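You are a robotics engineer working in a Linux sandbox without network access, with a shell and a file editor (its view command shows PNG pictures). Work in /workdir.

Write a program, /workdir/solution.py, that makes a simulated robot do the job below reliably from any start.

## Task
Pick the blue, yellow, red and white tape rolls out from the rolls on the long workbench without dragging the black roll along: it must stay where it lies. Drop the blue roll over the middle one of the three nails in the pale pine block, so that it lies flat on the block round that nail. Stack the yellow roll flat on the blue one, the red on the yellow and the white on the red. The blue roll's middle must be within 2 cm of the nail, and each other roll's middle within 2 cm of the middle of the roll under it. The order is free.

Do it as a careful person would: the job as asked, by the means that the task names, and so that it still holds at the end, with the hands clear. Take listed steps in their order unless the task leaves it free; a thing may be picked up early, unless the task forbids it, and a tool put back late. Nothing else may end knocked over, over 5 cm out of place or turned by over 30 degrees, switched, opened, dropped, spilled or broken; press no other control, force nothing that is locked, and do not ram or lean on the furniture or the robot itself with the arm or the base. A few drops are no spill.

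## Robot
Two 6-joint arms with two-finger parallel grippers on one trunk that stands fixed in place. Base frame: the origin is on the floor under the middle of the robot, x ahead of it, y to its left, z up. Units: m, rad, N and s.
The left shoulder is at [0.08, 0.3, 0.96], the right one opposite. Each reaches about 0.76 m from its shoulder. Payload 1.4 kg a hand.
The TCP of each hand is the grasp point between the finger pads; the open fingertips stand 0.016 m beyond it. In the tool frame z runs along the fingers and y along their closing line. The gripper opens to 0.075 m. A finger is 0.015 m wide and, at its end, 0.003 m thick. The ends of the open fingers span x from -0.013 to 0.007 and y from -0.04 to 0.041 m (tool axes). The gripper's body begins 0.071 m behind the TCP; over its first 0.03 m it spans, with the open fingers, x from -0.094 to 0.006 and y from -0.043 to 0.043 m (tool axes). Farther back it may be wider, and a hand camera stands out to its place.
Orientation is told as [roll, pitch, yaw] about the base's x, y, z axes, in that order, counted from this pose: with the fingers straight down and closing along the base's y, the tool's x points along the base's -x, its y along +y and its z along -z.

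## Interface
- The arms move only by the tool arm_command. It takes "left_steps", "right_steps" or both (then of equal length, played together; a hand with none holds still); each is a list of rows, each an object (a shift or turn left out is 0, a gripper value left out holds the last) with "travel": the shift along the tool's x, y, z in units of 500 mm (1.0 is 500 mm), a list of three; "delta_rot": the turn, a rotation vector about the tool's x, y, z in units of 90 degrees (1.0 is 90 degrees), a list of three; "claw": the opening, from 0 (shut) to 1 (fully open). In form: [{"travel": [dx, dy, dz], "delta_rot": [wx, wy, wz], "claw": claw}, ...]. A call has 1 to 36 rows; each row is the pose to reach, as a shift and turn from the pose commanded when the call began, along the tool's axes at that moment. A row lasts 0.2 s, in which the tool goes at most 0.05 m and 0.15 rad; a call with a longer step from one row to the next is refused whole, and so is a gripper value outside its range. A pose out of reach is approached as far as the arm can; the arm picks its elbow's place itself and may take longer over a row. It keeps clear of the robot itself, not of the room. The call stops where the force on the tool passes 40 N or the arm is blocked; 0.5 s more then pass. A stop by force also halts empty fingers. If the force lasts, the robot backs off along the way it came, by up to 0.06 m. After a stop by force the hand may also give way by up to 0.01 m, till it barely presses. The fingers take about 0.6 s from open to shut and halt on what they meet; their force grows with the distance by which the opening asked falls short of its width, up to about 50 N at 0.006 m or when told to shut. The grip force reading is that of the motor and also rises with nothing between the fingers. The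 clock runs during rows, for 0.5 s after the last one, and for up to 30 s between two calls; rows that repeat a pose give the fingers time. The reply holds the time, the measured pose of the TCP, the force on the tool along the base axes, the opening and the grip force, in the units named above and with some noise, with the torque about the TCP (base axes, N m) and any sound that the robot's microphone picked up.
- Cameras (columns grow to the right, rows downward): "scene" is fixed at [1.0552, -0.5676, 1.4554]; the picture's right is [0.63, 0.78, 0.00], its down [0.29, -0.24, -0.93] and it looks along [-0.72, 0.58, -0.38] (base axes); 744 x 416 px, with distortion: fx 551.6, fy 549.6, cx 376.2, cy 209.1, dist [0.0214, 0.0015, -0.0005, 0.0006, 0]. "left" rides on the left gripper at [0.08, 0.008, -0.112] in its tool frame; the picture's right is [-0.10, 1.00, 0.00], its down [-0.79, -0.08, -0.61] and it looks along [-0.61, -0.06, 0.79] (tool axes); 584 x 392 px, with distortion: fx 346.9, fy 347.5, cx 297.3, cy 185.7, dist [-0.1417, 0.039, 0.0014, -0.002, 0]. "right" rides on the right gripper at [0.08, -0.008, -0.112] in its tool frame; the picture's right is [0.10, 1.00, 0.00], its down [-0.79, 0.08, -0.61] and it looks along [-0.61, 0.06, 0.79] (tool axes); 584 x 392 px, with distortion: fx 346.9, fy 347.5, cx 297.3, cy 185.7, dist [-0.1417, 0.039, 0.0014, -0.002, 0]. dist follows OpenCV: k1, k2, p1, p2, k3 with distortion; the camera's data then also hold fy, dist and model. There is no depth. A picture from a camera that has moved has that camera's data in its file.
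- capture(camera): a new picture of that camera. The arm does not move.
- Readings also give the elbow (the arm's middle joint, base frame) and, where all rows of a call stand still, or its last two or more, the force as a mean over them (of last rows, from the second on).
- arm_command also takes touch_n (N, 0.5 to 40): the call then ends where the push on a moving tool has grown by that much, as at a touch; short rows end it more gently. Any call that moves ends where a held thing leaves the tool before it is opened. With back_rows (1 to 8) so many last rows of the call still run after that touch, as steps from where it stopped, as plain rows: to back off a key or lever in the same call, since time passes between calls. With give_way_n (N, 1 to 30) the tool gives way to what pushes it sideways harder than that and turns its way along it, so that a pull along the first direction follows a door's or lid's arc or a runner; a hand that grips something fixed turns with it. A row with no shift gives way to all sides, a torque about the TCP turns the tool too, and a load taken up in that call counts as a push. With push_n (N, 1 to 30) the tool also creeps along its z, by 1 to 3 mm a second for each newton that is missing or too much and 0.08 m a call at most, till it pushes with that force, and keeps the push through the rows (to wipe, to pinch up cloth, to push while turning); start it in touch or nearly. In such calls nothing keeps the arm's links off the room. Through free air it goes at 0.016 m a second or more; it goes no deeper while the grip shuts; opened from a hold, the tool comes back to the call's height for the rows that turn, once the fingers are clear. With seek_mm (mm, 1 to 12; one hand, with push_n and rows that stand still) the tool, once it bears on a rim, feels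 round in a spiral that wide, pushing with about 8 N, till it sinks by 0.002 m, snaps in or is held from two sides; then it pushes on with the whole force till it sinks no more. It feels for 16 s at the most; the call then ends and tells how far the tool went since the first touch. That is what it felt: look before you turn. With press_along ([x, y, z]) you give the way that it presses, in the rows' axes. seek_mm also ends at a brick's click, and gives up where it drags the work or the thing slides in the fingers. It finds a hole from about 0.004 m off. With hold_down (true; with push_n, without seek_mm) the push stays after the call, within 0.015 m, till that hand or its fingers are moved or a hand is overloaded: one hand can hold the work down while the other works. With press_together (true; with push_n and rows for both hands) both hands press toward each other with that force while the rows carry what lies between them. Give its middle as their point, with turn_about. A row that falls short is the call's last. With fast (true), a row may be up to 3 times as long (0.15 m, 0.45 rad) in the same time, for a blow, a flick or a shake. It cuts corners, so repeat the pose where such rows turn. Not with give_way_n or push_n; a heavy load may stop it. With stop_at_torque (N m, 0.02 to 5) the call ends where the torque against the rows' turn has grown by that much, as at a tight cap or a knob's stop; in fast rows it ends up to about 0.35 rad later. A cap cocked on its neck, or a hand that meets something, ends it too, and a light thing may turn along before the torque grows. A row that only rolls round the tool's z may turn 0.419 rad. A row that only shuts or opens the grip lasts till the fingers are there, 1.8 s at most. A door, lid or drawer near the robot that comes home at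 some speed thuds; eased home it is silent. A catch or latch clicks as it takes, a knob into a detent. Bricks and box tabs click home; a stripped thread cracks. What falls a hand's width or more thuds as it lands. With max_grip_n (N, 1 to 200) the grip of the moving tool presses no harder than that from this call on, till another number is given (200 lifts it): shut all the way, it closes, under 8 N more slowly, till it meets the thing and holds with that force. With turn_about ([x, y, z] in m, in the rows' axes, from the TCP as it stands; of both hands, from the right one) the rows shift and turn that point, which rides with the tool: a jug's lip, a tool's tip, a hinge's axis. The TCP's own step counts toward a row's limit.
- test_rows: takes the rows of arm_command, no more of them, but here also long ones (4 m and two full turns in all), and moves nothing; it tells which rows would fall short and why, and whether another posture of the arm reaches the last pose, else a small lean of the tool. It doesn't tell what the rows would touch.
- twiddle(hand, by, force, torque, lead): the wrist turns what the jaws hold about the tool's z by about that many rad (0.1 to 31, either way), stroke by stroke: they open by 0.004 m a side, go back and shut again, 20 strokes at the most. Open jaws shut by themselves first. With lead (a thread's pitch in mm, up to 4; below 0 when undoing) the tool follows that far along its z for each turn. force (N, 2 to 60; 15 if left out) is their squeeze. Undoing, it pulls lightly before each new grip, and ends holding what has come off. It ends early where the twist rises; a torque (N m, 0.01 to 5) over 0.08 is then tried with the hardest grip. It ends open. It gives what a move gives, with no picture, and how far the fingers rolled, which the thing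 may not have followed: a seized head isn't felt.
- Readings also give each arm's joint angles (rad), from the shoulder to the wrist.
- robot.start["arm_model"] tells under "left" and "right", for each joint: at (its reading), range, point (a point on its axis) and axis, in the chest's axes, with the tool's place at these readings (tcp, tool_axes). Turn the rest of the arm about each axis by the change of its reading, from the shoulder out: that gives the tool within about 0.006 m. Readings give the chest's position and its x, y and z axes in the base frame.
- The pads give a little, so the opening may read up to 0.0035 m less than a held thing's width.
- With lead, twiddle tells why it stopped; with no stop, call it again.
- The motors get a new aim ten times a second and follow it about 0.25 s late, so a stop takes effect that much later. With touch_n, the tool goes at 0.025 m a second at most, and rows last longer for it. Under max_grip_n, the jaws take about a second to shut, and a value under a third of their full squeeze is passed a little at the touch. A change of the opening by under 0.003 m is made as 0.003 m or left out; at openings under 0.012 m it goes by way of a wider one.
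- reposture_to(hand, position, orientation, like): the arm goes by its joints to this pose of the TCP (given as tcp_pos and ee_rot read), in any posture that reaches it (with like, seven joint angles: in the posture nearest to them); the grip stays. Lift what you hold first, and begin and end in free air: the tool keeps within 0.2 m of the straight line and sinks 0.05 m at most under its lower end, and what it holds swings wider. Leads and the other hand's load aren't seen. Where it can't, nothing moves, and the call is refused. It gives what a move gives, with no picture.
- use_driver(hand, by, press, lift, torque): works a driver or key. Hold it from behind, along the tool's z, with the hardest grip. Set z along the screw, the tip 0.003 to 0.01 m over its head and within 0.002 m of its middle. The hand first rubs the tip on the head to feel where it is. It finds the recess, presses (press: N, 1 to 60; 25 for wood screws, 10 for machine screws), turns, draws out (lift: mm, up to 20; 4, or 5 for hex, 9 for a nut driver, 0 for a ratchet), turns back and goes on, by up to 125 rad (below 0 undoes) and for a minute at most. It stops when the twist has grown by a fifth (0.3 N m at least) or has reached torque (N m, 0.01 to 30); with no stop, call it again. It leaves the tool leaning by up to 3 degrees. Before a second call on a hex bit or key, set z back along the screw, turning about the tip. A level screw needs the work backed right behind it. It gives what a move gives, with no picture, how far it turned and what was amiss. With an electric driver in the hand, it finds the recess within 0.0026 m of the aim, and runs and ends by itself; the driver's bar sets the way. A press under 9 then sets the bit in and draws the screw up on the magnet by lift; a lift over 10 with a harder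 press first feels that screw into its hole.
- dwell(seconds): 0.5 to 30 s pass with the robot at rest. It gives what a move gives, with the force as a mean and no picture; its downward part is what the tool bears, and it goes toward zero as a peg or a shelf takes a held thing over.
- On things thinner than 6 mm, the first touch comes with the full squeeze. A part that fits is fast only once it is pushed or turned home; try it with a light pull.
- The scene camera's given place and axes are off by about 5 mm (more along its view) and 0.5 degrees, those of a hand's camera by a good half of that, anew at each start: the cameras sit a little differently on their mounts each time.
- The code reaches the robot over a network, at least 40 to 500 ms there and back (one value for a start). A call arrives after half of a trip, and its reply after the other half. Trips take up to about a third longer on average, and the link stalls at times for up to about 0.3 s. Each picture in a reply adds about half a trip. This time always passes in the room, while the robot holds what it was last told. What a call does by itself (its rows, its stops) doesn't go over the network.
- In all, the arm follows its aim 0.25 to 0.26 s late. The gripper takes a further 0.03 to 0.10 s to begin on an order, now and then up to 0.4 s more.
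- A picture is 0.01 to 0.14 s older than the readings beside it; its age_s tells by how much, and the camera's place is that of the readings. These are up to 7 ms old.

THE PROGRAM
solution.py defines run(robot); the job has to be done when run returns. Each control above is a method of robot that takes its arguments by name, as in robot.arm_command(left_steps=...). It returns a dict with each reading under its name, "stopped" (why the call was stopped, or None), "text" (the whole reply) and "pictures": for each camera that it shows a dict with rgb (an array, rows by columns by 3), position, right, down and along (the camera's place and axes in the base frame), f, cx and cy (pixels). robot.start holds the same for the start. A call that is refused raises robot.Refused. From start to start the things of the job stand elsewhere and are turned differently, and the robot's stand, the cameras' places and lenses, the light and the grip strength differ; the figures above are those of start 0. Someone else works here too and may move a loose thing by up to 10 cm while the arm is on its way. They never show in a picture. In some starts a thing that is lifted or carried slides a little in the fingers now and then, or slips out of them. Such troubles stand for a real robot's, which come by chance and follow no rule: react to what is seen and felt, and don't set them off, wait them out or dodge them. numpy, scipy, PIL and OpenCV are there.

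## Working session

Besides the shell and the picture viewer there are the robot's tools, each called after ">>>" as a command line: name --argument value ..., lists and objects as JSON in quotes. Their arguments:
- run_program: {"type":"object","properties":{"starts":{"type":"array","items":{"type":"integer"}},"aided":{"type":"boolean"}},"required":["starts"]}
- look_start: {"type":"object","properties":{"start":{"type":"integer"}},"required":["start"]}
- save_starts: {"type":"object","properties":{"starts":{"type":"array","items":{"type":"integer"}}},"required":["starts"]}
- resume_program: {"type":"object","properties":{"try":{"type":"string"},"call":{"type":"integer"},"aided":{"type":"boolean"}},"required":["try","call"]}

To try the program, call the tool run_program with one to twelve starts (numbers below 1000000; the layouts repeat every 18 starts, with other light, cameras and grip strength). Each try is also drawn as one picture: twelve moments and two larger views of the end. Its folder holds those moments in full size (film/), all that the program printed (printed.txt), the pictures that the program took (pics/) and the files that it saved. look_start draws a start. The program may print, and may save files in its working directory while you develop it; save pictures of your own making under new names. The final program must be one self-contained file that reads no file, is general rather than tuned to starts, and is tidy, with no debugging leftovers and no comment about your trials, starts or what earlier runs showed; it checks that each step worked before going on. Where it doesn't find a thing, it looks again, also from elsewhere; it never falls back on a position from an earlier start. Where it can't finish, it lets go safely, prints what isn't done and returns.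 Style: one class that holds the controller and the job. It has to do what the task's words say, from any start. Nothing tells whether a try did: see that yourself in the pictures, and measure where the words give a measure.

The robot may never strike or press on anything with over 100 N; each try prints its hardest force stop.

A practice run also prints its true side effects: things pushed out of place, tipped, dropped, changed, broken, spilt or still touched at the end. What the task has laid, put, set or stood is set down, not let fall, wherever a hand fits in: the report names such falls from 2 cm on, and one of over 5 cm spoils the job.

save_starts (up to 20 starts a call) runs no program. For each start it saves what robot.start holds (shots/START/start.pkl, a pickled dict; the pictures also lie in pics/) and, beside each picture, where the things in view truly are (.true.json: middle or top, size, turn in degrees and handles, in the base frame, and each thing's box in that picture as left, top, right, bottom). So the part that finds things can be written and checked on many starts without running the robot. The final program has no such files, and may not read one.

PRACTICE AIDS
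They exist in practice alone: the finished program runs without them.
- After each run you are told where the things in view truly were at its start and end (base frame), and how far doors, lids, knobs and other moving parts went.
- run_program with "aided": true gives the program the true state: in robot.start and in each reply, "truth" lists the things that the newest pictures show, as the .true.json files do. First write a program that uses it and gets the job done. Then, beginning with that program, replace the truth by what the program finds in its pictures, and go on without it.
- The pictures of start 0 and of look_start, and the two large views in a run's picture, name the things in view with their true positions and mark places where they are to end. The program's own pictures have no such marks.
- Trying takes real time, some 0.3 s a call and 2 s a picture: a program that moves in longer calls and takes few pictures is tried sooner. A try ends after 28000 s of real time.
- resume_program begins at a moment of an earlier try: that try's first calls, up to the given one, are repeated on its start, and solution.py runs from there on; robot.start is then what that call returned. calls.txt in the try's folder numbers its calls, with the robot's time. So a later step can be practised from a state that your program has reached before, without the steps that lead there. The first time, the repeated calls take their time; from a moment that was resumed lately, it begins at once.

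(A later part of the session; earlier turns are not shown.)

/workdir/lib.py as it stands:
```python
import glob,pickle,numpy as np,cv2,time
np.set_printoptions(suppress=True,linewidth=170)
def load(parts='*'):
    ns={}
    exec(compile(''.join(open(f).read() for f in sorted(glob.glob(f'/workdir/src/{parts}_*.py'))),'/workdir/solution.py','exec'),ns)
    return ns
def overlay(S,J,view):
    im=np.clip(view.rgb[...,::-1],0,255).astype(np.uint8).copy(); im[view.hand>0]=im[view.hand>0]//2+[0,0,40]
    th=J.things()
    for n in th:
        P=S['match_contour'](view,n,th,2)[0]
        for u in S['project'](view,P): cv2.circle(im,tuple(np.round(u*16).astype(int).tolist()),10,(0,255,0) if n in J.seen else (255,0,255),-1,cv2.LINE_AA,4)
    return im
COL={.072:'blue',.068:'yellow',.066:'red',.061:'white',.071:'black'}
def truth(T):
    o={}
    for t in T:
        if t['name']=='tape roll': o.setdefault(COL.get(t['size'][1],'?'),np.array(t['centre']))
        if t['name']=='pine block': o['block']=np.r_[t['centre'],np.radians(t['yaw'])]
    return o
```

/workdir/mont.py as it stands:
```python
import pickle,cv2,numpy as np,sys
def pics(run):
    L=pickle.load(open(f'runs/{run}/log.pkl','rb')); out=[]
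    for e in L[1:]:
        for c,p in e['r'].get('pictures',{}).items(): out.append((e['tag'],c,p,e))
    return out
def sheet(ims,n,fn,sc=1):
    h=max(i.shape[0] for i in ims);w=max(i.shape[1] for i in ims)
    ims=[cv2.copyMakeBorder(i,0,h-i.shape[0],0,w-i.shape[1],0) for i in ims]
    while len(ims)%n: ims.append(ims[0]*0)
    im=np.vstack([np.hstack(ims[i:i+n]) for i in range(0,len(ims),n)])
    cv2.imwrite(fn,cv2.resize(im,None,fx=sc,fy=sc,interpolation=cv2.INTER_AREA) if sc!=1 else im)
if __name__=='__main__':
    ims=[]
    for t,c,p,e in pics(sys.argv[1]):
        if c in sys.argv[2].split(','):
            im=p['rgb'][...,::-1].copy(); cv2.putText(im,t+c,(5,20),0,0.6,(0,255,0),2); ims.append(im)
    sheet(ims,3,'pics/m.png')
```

```bash
cd /workdir && cat src/d_motion.py src/e_job.py
```

```text
    # ------------------------------------------------------------------------------ moving

    def true_pose(self, hand):
        """Where the tool truly is: its reading, corrected by what its camera has seen."""
        (given_eye, given_axes), (eye, eye_axes), error = self.given_mount[hand], self.mount[hand], self.thing(hand)
        place, axes = self.read_pose(hand)
        true_axes = axes @ given_axes @ turn(error[:3]) @ eye_axes.T
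        return place + axes @ given_eye + error[3:] - true_axes @ eye, true_axes

    def as_read(self, hand, places, axes):
        """The readings at which the tool truly has these poses."""
        (given_eye, given_axes), (eye, eye_axes), error = self.given_mount[hand], self.mount[hand], self.thing(hand)
        read_axes = axes @ eye_axes @ turn(error[:3]).T @ given_axes.T
        return places + axes @ eye - error[3:] - read_axes @ given_eye, read_axes

    def slack(self, hand, places, axes):
        return reach_slack(self.base[hand], *self.as_read(hand, places, axes))

    def azimuth(self, hand, place):
        return np.arctan2(place[1] - self.base[hand][1], place[0] - self.base[hand][0])

    def move(self, hand, poses, step=0.035, fine=False, **options):
        """Leads the tool through these true poses.  A fine move allows for how far it trails its aim."""
        aims, shift, twist = [self.aim[hand]], np.zeros(3), np.eye(3)
        if fine and np.linalg.norm(self.trail(hand)) < 0.025:
            shift, twist = self.trail(hand), aims[0][1] @ self.read_pose(hand)[1].T
        for pose in poses:
            (start, start_axes), (place, axes) = aims[-1], self.as_read(hand, *pose)
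            way, spin = place + shift - start, turn_vector(twist @ axes @ start_axes.T)
            count = 1 + int(max(np.linalg.norm(way) / step, np.linalg.norm(spin) / 0.12))
            aims += [(start + way * k / count, turn(spin * k / count) @ start_axes) for k in range(1, count + 1)]
        for first in range(1, len(aims), 36):
            origin, frame = self.aim[hand]
            part = aims[first:first + 36]
            rows = [{"travel": ((place - origin) @ frame / 0.5).tolist(),
                     "delta_rot": (turn_vector(frame.T @ axes) / (np.pi / 2)).tolist()} for place, axes in part]
            self.command(hand, rows, part[-1], **options)

    def command(self, hand, rows, aim, **options):
        self.reading = self.robot.arm_command(**{hand + "_steps": rows}, **options)
        stop = self.reading["stopped"]
        if not stop and "out of reach" in self.reading["text"]:
            self.reading, stop = self.robot.dwell(seconds=2), "out of reach"
        self.aim[hand] = self.read_pose(hand) if stop else aim
        if stop or np.linalg.norm(self.trail(hand)) > 0.035:
            raise Setback(f"the {hand} arm was stopped: {stop or 'held back'}")

    def trail(self, hand):
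        """The way from the tool's reading to its aim."""
        return self.aim[hand][0] - self.read_pose(hand)[0]

    def set_claw(self, hand, *claws, **options):
        self.command(hand, [{"claw": claw} for claw in claws], self.aim[hand], **options)

    def nudge(self, hand, shift):
        place, axes = self.aim[hand]
        self.command(hand, [{"travel": (shift @ axes / 0.5).tolist()}], (place + shift, axes))

    def miss(self, hand, place):
        return place - self.true_pose(hand)[0]

    def settle(self, hand, place, axes, within):
        """Makes up for the joints' friction till the tool is at the place; tells whether it had to move.

        The tolerances count ahead, sideways and up.
        """
        frame, trail = turn(UP * np.arctan2(axes[1, 2], axes[0, 2])), self.trail(hand)
        for count in range(5):
            miss = self.miss(hand, place) @ frame
            if (np.abs(miss) < within).all():
                break
            shift = np.clip(miss * [0.7, 1, 0.8], -0.01, 0.01) * (np.abs(miss) > np.multiply(within, [1, 0.4, 0.6]))
            self.nudge(hand, frame @ shift)
            if (np.abs((self.trail(hand) - trail) @ frame) > FRICTION_PLAY).any():
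                self.nudge(hand, trail - self.trail(hand))
                raise Setback(f"something is in the way of the {hand} hand")
        return count > 0

    def touch_down(self, hand, place):
        """Lowers the tool to a place, and leaves it bearing on nothing; returns the height that it stays above."""
        trail = self.trail(hand)
        for _ in range(5):
            miss = self.miss(hand, place)
            self.note("gap", np.round(miss * 1000, 1))
            if miss[2] > -0.002:
                break
            aside = 0.7 * miss[:2] * (np.linalg.norm(miss[:2]) > 0.003 and miss[2] < -0.004)
            self.nudge(hand, np.r_[np.clip(aside, -0.004, 0.004), max(miss[2], -0.005)])
        gap, pressed = -self.miss(hand, place)[2], (trail - self.trail(hand))[2]
        if pressed > 0.008:
            self.nudge(hand, UP * (pressed - 0.004))
        return gap

    def travel(self, hand, place, axes):
        """Goes to a true pose along a way that rises and draws back as far as needed to keep clear."""
        start, start_axes = self.true_pose(hand)
        spin = turn_vector(axes @ start_axes.T)
        shares = np.linspace(0, 1, 2 + int(max(np.linalg.norm(place - start) / 0.02, np.linalg.norm(spin) / 0.1)))
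        line = (start + np.outer(shares, place - start))[:, None, None]
        detours = np.arange(10)[:, None] * 0.016
        places = line + detours[:, None] * UP + detours * unit((self.base[hand] - line) * [1, 1, 0])
        frames = np.broadcast_to((turn(np.outer(shares, spin)) @ start_axes)[:, None, None], places.shape + (3,))
        held = self.held if self.held and self.held.hand == hand else None
        shape = np.r_[HAND_SHAPE, roll_shape(held.name, held.offset, held.axis)] if held else HAND_SHAPE
        room = clearances(shape, places, frames, self.things(held and held.name)).min(-1)
        slack = np.minimum(self.slack(hand, places, frames), np.linalg.norm((places - self.base[hand])[..., :2], axis=-1) - 0.24)
        lack = np.maximum(0.022 - room, 0) + np.maximum(0.012 - slack, 0)
        if held:
            lack += np.maximum(self.edge[0] + self.edge[1] * places[..., 1] + 0.05 - places[..., 0], 0) / 3
        way = cheapest_way(places, 1 + (lack / 0.005) ** 2 + 500 * ((room < 0.001) | (slack < 0)))
        places, frames = places.reshape(-1, 3)[way], frames.reshape(-1, 3, 3)[way]
        self.note("travel", hand, len(way), "room %.3f slack %.3f" % (room.ravel()[way][1:-1].min(initial=1), slack.ravel()[way].min()))
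        self.move(hand, list(zip(places[1:], frames[1:])))

    def park_pose(self, hand):
        return self.base[hand] + [0.32, 0, 0.15], lean_axes(0, 0.5)

    def unfold(self):
        """Raises both hands from before the bench to above it."""
        for hand in HANDS:
            self.move(hand, [(self.base[hand] + [0.26, 0, 0.03], lean_axes(0, 0.17)),
                             (self.base[hand] + [0.28, 0, 0.13], lean_axes(0, 0.38)), self.park_pose(hand)], 0.045)
        return True

    def take_hand(self, hand):
        """Parks the other hand if it is out."""
        if self.active not in (None, hand):
            self.travel(self.active, *self.park_pose(self.active))
        self.active = hand

    def view_pose(self, hand, target, distance, swerve=0.0):
        """The nearest and most upright clear pose from which the hand's camera has the target in view."""
        leans, distances = grid(LEANS, distance + np.arange(12) * 0.025).T
        axes = lean_axes(self.azimuth(hand, target) + swerve + 0 * leans, leans)
        places = target - np.einsum("nij,nj->ni", axes, np.outer(distances, SIGHT_LINE) + self.mount[hand][0])
        room = clearances(HAND_SHAPE, places, axes, self.things()).min(-1)
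        lack = np.maximum(0.04 - room, 0) + np.maximum(0.012 - self.slack(hand, places, axes), 0)
        best = np.argmin(100 * lack + distances + 0.25 * leans)
        return places[best], axes[best]

    def look_at(self, hand, target, distance, seek=(), swerve=0.0):
        self.take_hand(hand)
        self.travel(hand, *self.view_pose(hand, target, distance, swerve))
        return self.look(hand, seek)

    def viewpoints(self, missing):
        """Ever more places to look from for the missing things: hand, target and distance."""
        for distance in (0.3, 0.38):
            for name in [name for name in THINGS if name in missing & self.known]:
                target = np.r_[self.thing(name)[:2], min(self.thing(name)[2], BENCH_Z + 0.08)]
                for hand in sorted(HANDS, key=lambda h: np.linalg.norm(target - self.base[h]) - 0.1 * (h == self.active)):
                    if name in missing:
                        yield hand, target, distance
            self.take_hand(None)
            targets = self.scene_hints(missing) + [self.thing(name)[:3] for name in missing & self.known & {"block"}]
            for target in targets + [np.array([self.edge[0] + 0.1, y, BENCH_Z]) for y in (0.1, -0.1, 0.3, -0.3)]:
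                for hand in HANDS:
                    if np.linalg.norm(target - self.base[hand]) < 0.8:
                        yield hand, target, distance

    def find(self, names):
        """Looks till all these things have been seen afresh."""
        missing = set(names)
        for hand, target, distance in self.viewpoints(missing):
            missing -= self.look_at(hand, target, distance, missing)
            if not missing:
                return
        raise Impasse("these can't be found: " + ", ".join(sorted(missing)))

    def study(self, name):
        """Looks closely at a roll with each hand that is near enough."""
        for hand in HANDS:
            if np.linalg.norm(self.thing(name)[:3] - self.base[hand]) < 0.8:
                self.look_at(hand, self.thing(name)[:3], 0.22, {name})
        self.studied = True

    def survey(self):
        """Finds the bench's edge and all things, and learns each hand's pose error on the way."""
        hints = self.scene_hints(("block",) + ORDER[:3])
        places = hints[:1] + [self.thing("block")[:3]] * ("block" in self.known)
        middle = np.mean(places, 0) if places else np.array([0.58, 0, 0])
        seen = set()
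        for hand in HANDS:
            seen |= self.look_at(hand, np.array([min(middle[0], 0.6) - 0.03, middle[1], BENCH_Z + 0.02]), 0.38, set(THINGS) - seen)
            self.measure_edge()
            if seen - {"block"}:
                heap = np.mean([self.thing(name)[:3] for name in seen - {"block"}], 0)
                seen |= self.look_at(hand, heap, 0.28, set(THINGS) - seen)
                self.measure_edge()
        self.doubted = set(THINGS) - seen
        return True

    # ------------------------------------------------------------------------------ planning

    def ease(self, hand, places, axes, obstacles, rise):
        """How well (1: with room to spare, 0: just) the hand can grip or let go at these poses."""
        room = [(clearances(HAND_SHAPE, places - back * axes[..., 2], axes, obstacles) / HAND_SHAPE[:, 4]).min(-1)
                for back in (0, 0.025, 0.055, STAND_OFF)]
        slack = [self.slack(hand, places + UP * up, axes) / 0.022 for up in (0, rise)]
        sight = 0.5 + 0.5 * ramp((places + axes @ self.mount[hand][0])[..., 2] - BENCH_Z, -0.005, 0.01)
        return np.minimum.reduce(room + slack + [sight])

    def grips(self, roll, obstacles, rise=LIFT):
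        """For each hand and lean, the ease of the best grip of a roll that lies so, and its heading."""
        leans, swerves = np.meshgrid(LEANS, SWERVES, indexing="ij")
        eases, headings = [], []
        for hand in HANDS:
            heading = self.azimuth(hand, roll) + swerves
            ease = self.ease(hand, *grip_poses(roll, heading, leans), obstacles, rise) - 0.1 * np.abs(swerves)
            eases.append(ease.max(1))
            headings.append(heading[0, ease.argmax(1)])
        return np.array(eases), np.array(headings)

    def seat(self, name):
        """Where a roll of the stack belongs, and how far above that it has to pass to get there."""
        level = ORDER.index(name)
        nail = nail_feet(self.thing("block"))[1]
        under = self.thing(ORDER[level - 1]) if level and self.in_place(ORDER[level - 1]) else None
        middle = nail + UP * (level + 0.5) * ROLL_H if under is None else under[:3] + UP * ROLL_H
        return np.r_[middle, 0, 0], max(NAIL_H - level * ROLL_H, 0) + 0.012

    def in_place(self, name):
        """Whether this roll, and each one under it, lies flat where it belongs."""
        level, roll = ORDER.index(name), self.thing(name)
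        if name not in self.known or self.holds(name) or (level and not self.in_place(ORDER[level - 1])):
            return False
        off = roll - self.seat(name)[0]
        return np.linalg.norm(off[:2]) < 0.013 and abs(off[2]) < 0.006 and np.linalg.norm(off[3:]) < 0.12

    def free_spots(self, name, spread):
        """Places on the bench, near its edge and near this roll, with nothing else close by."""
        xs, ys = grid([0.06, 0.09], self.thing(name)[1] + span(spread, 0.03)).T
        spots = np.c_[self.edge[0] + self.edge[1] * ys + xs, ys, np.full(len(ys), BENCH_Z + ROLL_H / 2), 0 * ys, 0 * ys]
        room = np.minimum.reduce([distance_to(spots[:, :3], *item) for item in self.things(name).items() if item[0] != "bench"])
        return spots[room >= RADIUS[name] + 0.02]

    def plan(self, name, aside=False):
        """The best next transfer of a roll: onto the stack if that is easy, else to a spot from where it is."""
        obstacles = self.things(name)
        picks, headings = self.grips(self.thing(name), obstacles)
        picks -= 0.1 * np.abs(LEANS - 0.75)
        for earlier in self.attempts:
            if earlier.name == name:
                picks[HANDS.index(earlier.hand)] -= 0.1 * ramp(np.abs(LEANS - earlier.lean), 0.15, 0)
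        seat, rise = self.seat(name)
        puts = self.grips(seat, obstacles, rise)[0]

        def transfer(ends, spot, later):
            costs = risk(picks) + risk(ends)
            i, j = np.unravel_index(costs.argmin(), costs.shape)
            return SimpleNamespace(name=name, hand=HANDS[i], lean=LEANS[j], heading=headings[i, j], spot=spot,
                                   ease=min(picks[i, j], ends[i, j]), cost=costs[i, j] + later)

        options = [] if aside else [transfer(puts, None, 0)]
        if aside or options[0].cost > risk(picks.max()) + RELAY_COST:
            for spot in self.free_spots(name, 0.27):
                there = self.grips(spot, obstacles)[0]
                detour = RELAY_COST + 0.2 * np.linalg.norm(spot[:3] - self.thing(name)[:3])
                options.append(transfer(there, spot, detour + (risk(there) + risk(puts)).min()))
        if not options:
            raise Impasse(f"there is no free spot for the {name} roll")
        return min(options, key=lambda option: option.cost)

    def covering(self, name):
        """The rolls that lie on this one, the highest first."""
        roll = self.thing(name)
        above = [other for other in RADIUS if other in self.known and self.thing(other)[2] > roll[2] + ROLL_H / 2
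                 and np.linalg.norm(self.thing(other)[:2] - roll[:2]) < RADIUS[name] + RADIUS[other] - 0.003]
        return sorted(above, key=lambda other: -self.thing(other)[2])

    def next_plan(self, name):
        """The transfer that brings this roll nearer to its seat; that may be one of a roll in its way."""
        if self.covering(name):
            return self.plan(self.covering(name)[0], aside=True)
        plan = self.plan(name)
        if plan.ease < 0.45:
            best = self.grips(self.thing(name), self.things(name))[0].max()
            for other in ORDER[ORDER.index(name) + 1:]:
                if self.grips(self.thing(name), self.things(name, other))[0].max() > best + 0.2:
                    plan = max(plan, self.plan(other, aside=True), key=lambda option: option.ease)
        return plan

    # ------------------------------------------------------------------------------ handling

    def pick(self, plan):
        name, hand = plan.name, plan.hand
        planned = self.things()
        self.attempts.append(plan)
        self.take_hand(hand)

        def grip_pose(back):
            place, axes = grip_poses(self.thing(name), plan.heading, plan.lean)
            return place - back * axes[:, 2], axes

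        def check():
            self.drift(name, [0.002] * 3 + [0, 0])
            if name not in self.look(hand) and self.visible_share(self.view, name) > 0.35:
                self.doubted.add(name)
                raise Setback(f"the {name} roll isn't where it was")
            for other in THINGS:
                if np.linalg.norm(self.thing(other)[:3] - planned[other][:3]) > 0.012:
                    raise Setback(f"the {other} one has moved")

        self.travel(hand, *grip_pose(STAND_OFF))
        self.check_block()
        check()
        self.move(hand, [grip_pose(0.058)], 0.012, fine=True)
        check()
        self.move(hand, [grip_pose(0.03)], 0.008, fine=True)
        self.settle(hand, *grip_pose(0.03), [0.006, 0.0012, 0.004])
        check()
        self.move(hand, [grip_pose(-0.001)], 0.006, fine=True)
        self.settle(hand, *grip_pose(0), GRIP_TOLERANCE)
        for _ in range(3):
            check()
            self.note("miss", np.round(self.miss(hand, grip_pose(0)[0]) * 1000, 1))
            if not self.settle(hand, *grip_pose(0), 1.3 * GRIP_TOLERANCE):
                break
        with suppress(Setback):
            self.set_claw(hand, 0, 0, max_grip_n=6)
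        self.set_claw(hand, 0, max_grip_n=200)
        if not 0.8 < self.reading[hand + "_opening"] / (2 * RADIUS[name]) < 1.12:
            raise Setback(f"the fingers missed the {name} roll")
        place, axes = self.true_pose(hand)
        roll = self.thing(name)
        self.held = SimpleNamespace(name=name, hand=hand, spot=plan.spot, origin=roll * [1, 1, 1, 0, 0], setbacks=0,
                                    offset=(roll[:3] - place) @ axes * [1, 0, 1], axis=roll_axis(roll) @ axes)
        self.move(hand, [(place + UP * (LIFT + 0.003), axes)], 0.006, fine=True)
        self.check_hold()

    def check_hold(self):
        """Looks at the held roll, and at the roll that it is to lie on."""
        held = self.held
        missed = {name for name in set(RADIUS) - self.look(held.hand) if self.visible_share(self.view, name) > 0.35}
        if held.name in missed and held.setbacks < 3:
            raise Setback(f"the {held.name} roll doesn't sit in the fingers as it did")
        for under in ORDER[:ORDER.index(held.name)][-1:] * (held.spot is None):
            if under in missed or not self.in_place(under):
                self.doubted.update([under, "block"])
                raise Setback(f"the {under} roll isn't where it was")

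    def goal(self, spot):
        """Where the held roll is to lie, on a spot or else on the stack, and how high it has to pass."""
        return self.seat(self.held.name) if spot is None else (spot, LIFT)

    def put_poses(self, spot, headings, above):
        """Tool poses that have the held roll flat and this far above its goal."""
        axis = self.held.axis
        ahead = unit(np.array([0, 0, 1]) - axis * axis[2])
        axes = turn(np.multiply.outer(headings, UP)) @ np.array([ahead, np.cross(axis, ahead), axis])
        return self.goal(spot)[0][:3] + UP * above - axes @ self.held.offset, axes

    def put_ease(self, spot):
        """The ease of the best way to lay the held roll at its goal, and the heading for it."""
        hand, (place, rise) = self.held.hand, self.goal(spot)
        headings = self.azimuth(hand, place) + SWERVES
        eases = self.ease(hand, *self.put_poses(spot, headings, 0), self.things(self.held.name), rise) - 0.1 * np.abs(SWERVES)
        return eases.max(), headings[eases.argmax()]

    def spare_spot(self):
        """A near spot, free or where it came from, on which the held roll can be set down."""
        place = self.true_pose(self.held.hand)[0]
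        spots = np.r_[self.free_spots(self.held.name, 0.45), [self.held.origin]]
        eases = np.array([self.put_ease(spot)[0] for spot in spots])
        if eases.max() < -0.3:
            raise Impasse(f"there is no spot to set the {self.held.name} roll down on")
        return spots[np.argmin(risk(eases) + np.linalg.norm(spots[:, :3] - place, axis=1))]

    def put_down(self):
        held, hand = self.held, self.held.hand
        if self.put_ease(held.spot)[0] < 0.05:
            held.spot = self.spare_spot()
        ease, heading = self.put_ease(held.spot)
        rise = self.goal(held.spot)[1]
        self.note("put ease %.2f" % ease, held.spot)

        def pose(above):
            return self.put_poses(held.spot, heading, above)

        self.travel(hand, *pose(rise + 0.004))
        self.check_block()
        for _ in range(3):
            self.check_hold()
            if not self.settle(hand, *pose(rise), [0.004, 0.004, 0.009]):
                break
        self.move(hand, [pose(0.007)], 0.006, fine=True)
        self.check_hold()
        self.settle(hand, *pose(0.007), [0.003, 0.003, 0.009])
        if self.touch_down(hand, pose(0)[0]) > 0.008 and held.setbacks < 3:
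            raise Setback(f"the {held.name} roll doesn't come down on its place")
        self.attempts = []
        self.let_go(hand)

    def let_go(self, hand):
        """Opens the fingers and draws them back the way they point."""
        place, axes = self.true_pose(hand)
        if self.held:
            self.put(self.held.name, place + axes @ self.held.offset)
            self.doubted.add(self.held.name)
        self.held, self.studied = None, False
        self.set_claw(hand, 1, 1)
        self.move(hand, [(place + UP * 0.003, axes), (place - 0.06 * axes[:, 2] + UP * 0.006, axes)], 0.01, fine=True)
        self.look(hand)

    def recover(self):
        """Brings the working hand into the clear after a setback, and decides where a held roll goes now."""
        hand, held = self.active, self.held
        if hand is None:
            return
        if held:
            held.setbacks += 1
            self.set_claw(hand, 0, 0)
        if held is None or self.reading[hand + "_opening"] < RADIUS[held.name]:
            self.let_go(hand)
            return
        place, axes = self.true_pose(hand)
        self.move(hand, [(place + UP * 0.012 - 0.006 * axes[:, 2], axes)], 0.01, fine=True)
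        needed = {"block", *ORDER[:ORDER.index(held.name)]}
        if held.spot is None and self.doubted & needed:
            self.travel(hand, place + UP * 0.02 - 0.05 * axes[:, 2], axes)
            self.look(hand, self.doubted & needed)
        if held.setbacks > 2 or (held.spot is None and (self.doubted & needed or not all(map(self.in_place, needed - {"block"})))):
            held.spot = self.spare_spot()

    # ------------------------------------------------------------------------------ the job

    def step(self):
        """Does the next thing that is needed; tells whether the job was found done."""
        if self.held:
            self.put_down()
        elif self.doubted:
            self.find(self.doubted)
        elif not self.in_place(ORDER[-1]):
            name = next(name for name in ORDER if not self.in_place(name))
            plan = self.next_plan(name)
            self.note("plan", plan.name, plan.hand, np.round(np.degrees([plan.lean, plan.heading])), plan.spot, round(plan.ease, 2), round(plan.cost, 2))
            if plan.ease < 0.3 and not self.studied:
                self.study(name)
            elif plan.ease < 0.05:
                raise Impasse(f"no hand has the room and the reach to move the {name} roll")
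            else:
                self.pick(plan)
        else:
            self.find(THINGS)
            self.take_hand(None)
            return self.in_place(ORDER[-1])
        return False

    def wind_up(self):
        """Sets down what is held and parks the hand; tells whether that is done."""
        if self.held:
            self.held.spot = self.spare_spot()
            self.put_down()
        self.take_hand(None)
        return True

    def persist(self, step, tries):
        """Repeats a step till it reports success, and recovers from each setback on the way."""
        trouble = False
        for _ in range(tries):
            try:
                if trouble:
                    trouble = False
                    self.recover()
                if step():
                    return
            except (Setback, self.robot.Refused) as setback:
                print("Setback:", setback)
                self.note("SETBACK", setback)
                trouble = True
        raise Impasse("there were too many setbacks")

    def work(self):
        try:
            self.persist(self.unfold, 3)
            self.persist(self.survey, 3)
            self.persist(self.step, 45)
            print("Done: the four rolls are stacked round the middle nail.")
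        except Impasse as impasse:
            undone = [name for name in ORDER if "block" not in self.known or not self.in_place(name)]
            print(f"Not done, as {impasse}.  Rolls not in their place: {', '.join(undone) or 'none known'}.")
            with suppress(Impasse):
                self.persist(self.wind_up, 4)


def run(robot):
    TapeStacker(robot).work()
```

```bash
cd /workdir && cat dev_tail.py faults_mix.py faults_slip.py; cat show.py; grep -n "whi" runs/016_start48/notes.txt | cut -c1-220 | head -60
```

```text
# ======================= development only
import copy, pickle, time, traceback
COL = {.072: 'blue', .068: 'yellow', .066: 'red', .061: 'white', .071: 'black'}
class Tap:
    def __init__(s, r):
        s.r = r; s.start = r.start; s.Refused = r.Refused; s.log = [dict(f='start', r=dict(r.start))]; s.T = {}; s.tr(r.start)
    slip = None
    def fault(s, k):
        key = next(x for x in k if x.endswith('_steps')); rows = k[key]; j = max(1, int(round(s.slip * len(rows)))); s.slip = None
        s.r.arm_command(**{key: rows[:j]}); s.r.arm_command(**{key: [{'claw': 1}] * 2})
        r = dict(s.r.arm_command(**{key: [{'claw': 0}] * 2})); r['stopped'] = 'INJECTED slip'; return r
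    def tr(s, r):
        for t in r.get('truth', []):
            if t['name'] == 'tape roll': s.T[COL.get(t['size'][1], '?')] = np.r_[t['centre'], t['yaw'], t['tilt']]
            if t['name'] == 'pine block': s.T['block'] = np.r_[t['centre'], t['yaw'], t['tilt']]
    def __getattr__(s, f):
        def call(**k):
            r = s.fault(k) if f == 'arm_command' and s.slip else getattr(s.r, f)(**k); s.log.append(dict(f=f, k=k, r=dict(r))); s.tr(r); return r
        return call
class Dev(TapeStacker):
    def note(s, *w): print('[%d]' % (len(s.robot.log) - 1), *w, file=s.out)
    def command(s, hand, rows, aim, **o):
        try: super().command(hand, rows, aim, **o)
        finally:
            r = s.reading; p, R = s.read_pose(hand)
            s.note('  cmd', hand[0], len(rows), 't%.0f' % r['time'], 'lag', np.round((p - aim[0]) * 1e3, 1), 'F', np.round(r[hand + '_wrist_force']), 'op', r[hand + '_opening'], r[hand + '_gripper_force'], 'tcp', np.round(s.true_pose(hand)[0], 4), r['stopped'] or '')
    def travel(s, hand, *pose):
        if s.held and s.faults and s.faults[0][:2] == ('slip', s.held.name):
            s.robot.slip = s.faults.pop(0)[2]; print('INJECT slip', s.held.name, s.robot.slip)
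        if s.held and s.faults and s.faults[0][:2] == ('slide', s.held.name):
            f = s.faults.pop(0); s.held.offset = s.held.offset + s.true_pose(hand)[1].T @ UP * f[2]; s.held.axis = turn([0, f[3], 0]) @ s.held.axis; print('INJECT', f)
        if s.held and s.faults and s.faults[0][:2] == ('block', s.held.name) and s.held.spot is None:
            f = s.faults.pop(0); print('INJECT', f)
            for n in ['block'] + [n for n in ORDER if s.in_place(n)]: s.state[SLOT[n]][:2] += f[2:4]
            pose = (pose[0] + np.r_[f[2:4], 0], pose[1])
        super().travel(hand, *pose)
    def next_plan(s, name):
        if s.faults and s.faults[0][:2] == ('moved', name):
            f = s.faults.pop(0); print('INJECT', f); s.state[SLOT[name]][:3] = [*(s.thing(name)[:2] + f[2:4]), BENCH_Z + ROLL_H / 2]
        return super().next_plan(name)
    def look(s, camera, seek=()):
        snap = copy.deepcopy({k: v for k, v in s.__dict__.items() if k not in ('robot', 'view', 'out', 'mount_views', 'reading', 'sighted', 'seen')})
        seek = set(seek); r = super().look(camera, seek); snap['mount'] = dict(s.mount)
        s.robot.log[-1]['snap'] = (snap, camera, seek, dict(s.robot.T)); return r
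    def check_block(s):
        if s.in_place('blue'): return
        snap = copy.deepcopy({k: v for k, v in s.__dict__.items() if k not in ('robot', 'view', 'out', 'mount_views', 'reading', 'sighted', 'seen')})
        try: super().check_block()
        finally: s.robot.log[-1]['snap'] = (snap, 'scene', {'block'}, dict(s.robot.T))
    def looked(s, c):
        T = s.robot.T
        s.robot.log[-1]['dbg'] = dict(things=s.things(), seen=s.seen, eye=s.view.eye, axes=s.view.axes, hand=np.packbits(s.view.hand))
        s.note('look', c[0], ' '.join(n[:3] + ('' if n in s.seen else '!') + ':' + ','.join(f"{x[0]}{x[1]*100:.0f}/{x[2]*100:.0f}/{(x[4] or 0)*100:.0f}" for x in X) for n, X in s.sighted.items()))
        if T: s.note('   err', ' '.join(n[:3] + str(np.round((s.thing(n)[:3] - T[n][:3]) * 1e3).astype(int)) for n in THINGS if n in s.known and n in T), 'cam', np.round(np.degrees(s.thing(c)[:3]), 1), np.round(s.thing(c)[3:] * 1e3))
        if s.held: s.note('   held', np.round(s.held.offset * 1e3, 1), 'tilt', np.round(np.degrees(s.thing(s.held.name)[3:]), 1), 'true', T.get(s.held.name))
def run(robot):
    np.set_printoptions(suppress=True, linewidth=200)
    j = Dev(Tap(robot)); j.out = open('notes.txt', 'w'); t0 = time.process_time()
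    rng = np.random.default_rng(int(np.asarray(robot.start['pictures']['left']['rgb'], np.int64).sum())); j.faults = FAULTS(rng)
    try: j.work()
    except Exception: traceback.print_exc(); traceback.print_exc(file=j.out)
    finally:
        j.out.close(); pickle.dump(j.robot.log, open('log.pkl', 'wb')); print('calls', len(j.robot.log), 'cpu %.0f' % (time.process_time() - t0))
def FAULTS(rng):
    out = []
    for n in ORDER:
        k = rng.integers(4); a = rng.uniform(0, 7); r = rng.uniform(0.02, 0.1)
        if k == 0: out.append(('moved', n, round(rng.uniform(-.05, .03), 3), round(rng.choice([-1, 1]) * rng.uniform(.05, .09), 3)))
        if k == 1: out.append(('slide', n, round(rng.uniform(0, .008), 3), round(rng.uniform(-.25, .25), 2)))
        if k == 2: out.append(('block', n, round(r * np.cos(a) * .4, 3), round(r * np.sin(a), 3)))
    return out
def FAULTS(rng):
    return [('slip', n, round(rng.uniform(0.05, 1), 2)) for n in ORDER if rng.random() < 0.6]
from lib import *
from mont import sheet
import sys,os
S=load('[ab]')
def getlog(run):
    d=sorted(glob.glob(f'/workdir/runs/{run}*'))[-1];return pickle.load(open(d+'/log.pkl','rb'))
def draw(e,i,marks=True):
    c,p=list(e['r']['pictures'].items())[0];v=S['make_view'](p);im=np.ascontiguousarray(p['rgb'][...,::-1])
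    if 'dbg' in e and marks:
        d=e['dbg'];v.eye,v.axes=d['eye'],d['axes'];v.hand=np.unpackbits(d['hand'])[:v.hand.size].reshape(v.hand.shape)
        v.colours={n:v.pale for n in S['RADIUS']}
        for n in set(d['things'])-{'bench'}:
            try: P=S['match_contour'](v,n,d['things'],2,1)[0]
            except Exception: continue
            for u in S['project'](v,P): cv2.circle(im,tuple(np.round(u*16).astype(int).tolist()),16,(0,255,0) if n in d['seen'] else (255,0,255),-1,cv2.LINE_AA,4)
    cv2.putText(im,f'{i}{c[0]}',(5,385),0,0.8,(0,255,255),2);return im[:392,-584:]
if __name__=='__main__':
    L=getlog(sys.argv[1]);idx=[i for i,e in enumerate(L) if e['f']=='capture']
    if len(sys.argv)>2:
        a=sys.argv[2];idx=[i for i in idx if int(a.split('-')[0])<=i<=int(a.split('-')[1])] if '-' in a else [int(x) for x in a.split(',')]
    n=3 if len(idx)<=9 else 4
    sheet([draw(L[i],i) for i in idx[:16]],min(n,len(idx)),'pics/m.png',float(sys.argv[3]) if len(sys.argv)>3 else (.8 if n==3 else .65))
6:[5] look l blo:u100/100/20,e142/100/67 blu:a99/0/93 yel:a47/0/91 red!:a27/0/0 whi:a46/0/66 bla:a52/0/85
122:[78] look l yel:u100/100/91 red:u100/89/74 bla:u100/74/68,e42/74/68 blu:u100/70/94 whi!:u100/45/20,e-15/45/0,n-15/45/0 blo!:u100/56/28,e24/56/0
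127:[83] look l red:u100/86/69,e64/86/70 bla:u100/73/74 blu:u100/57/85 yel:u100/35/91 whi:u100/31/49,e-8/31/0 blo:u100/45/42,e52/45/42
128:[83] SETBACK the white one has moved
131:[86] look l yel:u100/100/89 red:u100/90/73 blu:u100/72/94 bla:u100/53/78 whi!:u100/43/19,e-12/43/0,n-12/43/0 blo!:u100/55/32,e25/55/0
135:[88] look l blu:u100/100/89 yel:u100/100/91 red:u100/84/74 bla:u100/80/76 blo!:u100/68/32,e64/68/32 whi!:u100/28/9,e0/28/0
137:[90] look l blu:u100/100/90 red:u100/83/73 bla:u100/79/74 yel:u100/74/86 blo:u100/59/40,e64/59/40 whi:u100/31/43,e0/31/0
139:[92] look l bla:u100/83/70,e37/83/69 red:u100/80/71 blo:u100/83/40,e75/83/40 blu:u100/38/75 yel:u100/42/80 whi!:u100/28/12,e0/28/0
145:[97] look l blu:u100/100/91 red:u100/76/18,e57/76/18,n61/76/72 bla:u100/73/74 yel:u100/69/83 whi!:u100/28/27,e0/28/0 blo:u100/56/44,e64/56/45
149:[99] look l blu:u100/100/90 yel:u100/100/88 red:u100/83/74 bla:u100/80/75 whi!:u100/46/27,e0/46/0,n-4/46/0 blo:u100/70/43,e66/70/43
151:[101] look l blu:u100/100/94 bla:u100/85/78 red:u100/81/72 yel:u100/69/83 blo:u100/80/53,e79/80/53 whi:u100/31/43,e0/31/0
153:[103] look l bla:u100/84/75 red:u100/79/67,e42/79/67 whi!:u100/56/29,e-46/56/0,n-13/56/0 blo:u100/83/43,e75/83/43 blu:u100/35/82 yel:u100/32/88
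155:[105] look l bla:u100/72/79 red:u100/64/46,e26/64/0,n35/64/31 blo!:u100/79/19,e32/79/0 whi:u100/38/50,e0/38/0
160:[109] look l red:u100/100/76 whi!:u100/100/35,e0/100/0,n-33/100/0 bla:u100/63/82 blo!:u100/78/26,e60/78/26 blu:u100/26/86 yel:u100/26/64,e31/26/64
165:[111] look l red:u100/100/87 bla:u100/73/93 whi!:u100/55/31,e-3/55/0,n3/55/0 blo!:u100/31/23,e29/31/23
168:[113] look l red:u100/100/88 bla:u100/76/94 whi!:u100/42/31,e7/42/0,n11/42/0 blo!:u100/26/18,e24/26/18
171:[115] look l red:u100/100/88 bla:u100/72/89 whi!:u100/29/25,e2/29/0
182:[121] look l red:u100/100/93 bla:u100/94/84 whi:u100/45/49,e17/45/0,n17/45/0 blu!:u100/31/24,e29/31/24 yel!:u100/30/19,e34/30/18 blo!:u100/48/22,e40/48/22
222:[148] look l red:u100/100/88 whi!:u100/100/25,e3/100/0,n4/100/0 yel:u100/48/96
227:[151] look r whi!:u100/100/34,e3/100/0,n2/100/0,a35/100/47,t35/100/44
232:[154] look l red:u100/100/84 whi!:u100/100/22,e6/100/0,n6/100/0,a42/100/0,t60/100/0
238:[158] look r whi!:a29/0/0,t31/0/23
243:[161] look l bla:u100/100/79 red:u100/82/79 blu:u100/53/92 yel:u100/52/97 blo:u100/87/40,e79/87/40 whi:a95/0/94
244:[161] plan white left [ 40. -62.] [0.52254241 0.04575913 0.9395     0.         0.        ] 0.93 0.09
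247:[163] look l whi:u100/100/91 red:u100/72/95 bla:u100/49/80 blu:u100/46/93 yel:u100/45/85 blo:u100/75/35,e53/75/35
249:[165] look l whi:u100/100/93 bla:u100/67/74 red:u100/62/97 yel:u100/62/90 blu:u100/45/92 blo!:u100/70/34,e36/70/33
251:[167] look l whi:u100/100/88 bla:u100/78/72 blu:u100/62/94 yel:u100/62/85 blo!:u100/64/33,e39/64/33
254:[170] look l whi:u100/100/87 bla:u100/63/72 blo:u100/78/45,e73/78/45 blu:u100/39/87
259:[174] look l whi:u100/100/88 bla:u100/54/66,e31/54/63 blu:u100/47/93 yel:u100/45/87 blo:u100/51/38,e32/51/38
264:[176] look l whi:u100/100/85 bla:u100/100/70,e44/100/70 blu!:u100/36/37,e0/36/0 blo!:u100/43/25,e54/43/22
268:[179] look l whi:u100/100/84 bla:u100/100/72 blu!:u100/30/13,e0/30/0 blo:u100/47/31,e42/47/20
271:[181] look l whi:u100/100/81 bla:u100/100/79 blu:u100/32/94 blo:u100/46/35,e36/46/35
274:[183] look l whi:u100/100/83 bla:u100/95/83 blo:u100/67/42,e82/67/42
279:[186] look l whi:u100/100/89 bla:u100/100/86 blo:u100/78/32,e62/78/32 blu:u100/30/67,e23/30/66
280:[186] plan white right [48. 12.] None 0.95 0.0
285:[189] look r whi:u100/100/78 bla:u100/100/86 yel:u100/45/94 red:u100/41/91 blu:u100/38/95 blo:u100/43/46,e66/43/46
287:[191] look r whi:u100/100/74 bla:u100/100/85 blu:u100/42/96 yel:u100/39/95 red:u100/26/86 blo:u100/36/53,e62/36/53
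291:[195] look r whi:u100/100/71 bla:u100/73/74 blu:u100/36/70,e31/36/70 blo:u100/29/58
294:[198] look r whi:u100/100/73 bla:u100/65/76
299:[202] look r whi:u100/100/71 bla:u100/64/71 blo:u100/29/68
304:[204] look r whi:u100/100/63,e28/100/0,s35/100/50 red:u100/74/87 bla:u100/58/70,e39/58/70
307:[206] look r whi:u100/100/67,e28/100/0,s34/100/51 red:u100/61/85 bla:u100/61/70,e39/61/70 yel:u100/33/79
314:[210] look r whi:u100/100/83 bla:u100/94/74 red:u100/38/96
317:[212] look r whi:u100/100/85 bla:u100/100/78 red:u100/52/93 yel:u100/49/93 blu:u100/48/76 blo:u100/87/32,e92/87/32,a73/87/0
```

```bash
cd /workdir && sed -n 1,30p runs/016_start48/notes.txt | cut -c1-200; python3 show.py 016_start48 5,78,83,92,97,109,121,148,161 0.8; ls runs/016_start48; cat runs/016_start48/printed.txt | tail -20
```

```text
[1]   cmd l 7 t2 lag [-4.5  3.5  0.5] F [ 1. -0.  2.] op 0.0749 0.1 tcp [0.3754 0.3036 1.1107] 
[2]   cmd r 8 t5 lag [-2.4  1.3 -0.5] F [ 3. -0.  3.] op 0.0749 0.2 tcp [ 0.3775 -0.2986  1.1097] 
[3] look s blo!:a182/0/68
[3] travel left 13 room 0.169 slack 0.023
[4]   cmd l 12 t9 lag [0.9 2.5 2.2] F [-6.  5. -9.] op 0.0749 0.1 tcp [0.3903 0.0798 1.1241] 
[5] look l blo:u100/100/20,e142/100/67 blu:a99/0/93 yel:a47/0/91 red!:a27/0/0 whi:a46/0/66 bla:a52/0/85
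[5] edge [ 0.462 -0.01 ] 1.28
[5] travel left 10 room 0.062 slack 0.022
[6]   cmd l 9 t14 lag [-3.5  0.5  0.9] F [-3.  1. -2.] op 0.0749 0.1 tcp [0.5182 0.0006 1.072 ] 
[7] look l blo:u100/79/68 red!:a32/0/33
[7] edge [0.46 0.  ] 0.39
[7] travel left 18 room 0.060 slack 0.023
[8]   cmd l 17 t18 lag [ 2.   0.  -5.3] F [ 2. -1.  1.] op 0.0749 0.1 tcp [0.3817 0.3001 1.1049] 
[8] travel right 12 room 0.155 slack 0.028
[9]   cmd r 11 t21 lag [ 0.8 -0.7  1.6] F [-5. -4. -8.] op 0.0749 0.0 tcp [ 0.3873 -0.0975  1.1237] 
[10] look r blu:u100/100/90 blo:u100/77/63 yel:u100/50/85 bla:u100/42/75 red!:a18/0/0
[10] edge [ 0.464 -0.01 ] 1.45
[10] travel right 9 room 0.062 slack 0.015
[11]   cmd r 8 t24 lag [-5.6  1.9  1.6] F [-1.  0.  1.] op 0.0749 0.1 tcp [ 0.5165 -0.0951  1.0797] 
[12] look r blu:u100/100/84 yel:u100/51/88 bla:u100/26/81 blo:u100/37/80 red!:a39/0/50
[12] edge [0.648 0.04 ] 0.33
[12] travel right 14 room 0.059 slack 0.015
[13]   cmd r 13 t28 lag [ 2.   1.  -2.6] F [ 1.  0. -0.] op 0.0749 0.0 tcp [ 0.3819 -0.2989  1.1076] 
[14] look s 
[14] travel left 13 room 0.078 slack 0.014
[15]   cmd l 12 t32 lag [0.2 2.3 2.7] F [-10.   5.  -8.] op 0.0749 0.0 tcp [0.4989 0.1024 1.0654] 
[16] look l blu:u100/100/91 bla:u100/58/78 blo:u100/100/65 yel:u100/42/93 red!:a27/0/0
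[16] travel left 13 room 0.083 slack 0.015
[17]   cmd l 12 t36 lag [ 4.1  0.8 -1.2] F [ 1. -2. -0.] op 0.0749 0.0 tcp [0.384  0.3009 1.109 ] 
[17] travel right 16 room 0.065 slack 0.029
calls.txt
film
film.png
log.pkl
notes.txt
pics
printed.txt
solution.py
Setback: the white one has moved
Setback: the red one has moved
Done: the four rolls are stacked round the middle nail.
calls 214 cpu 33
```

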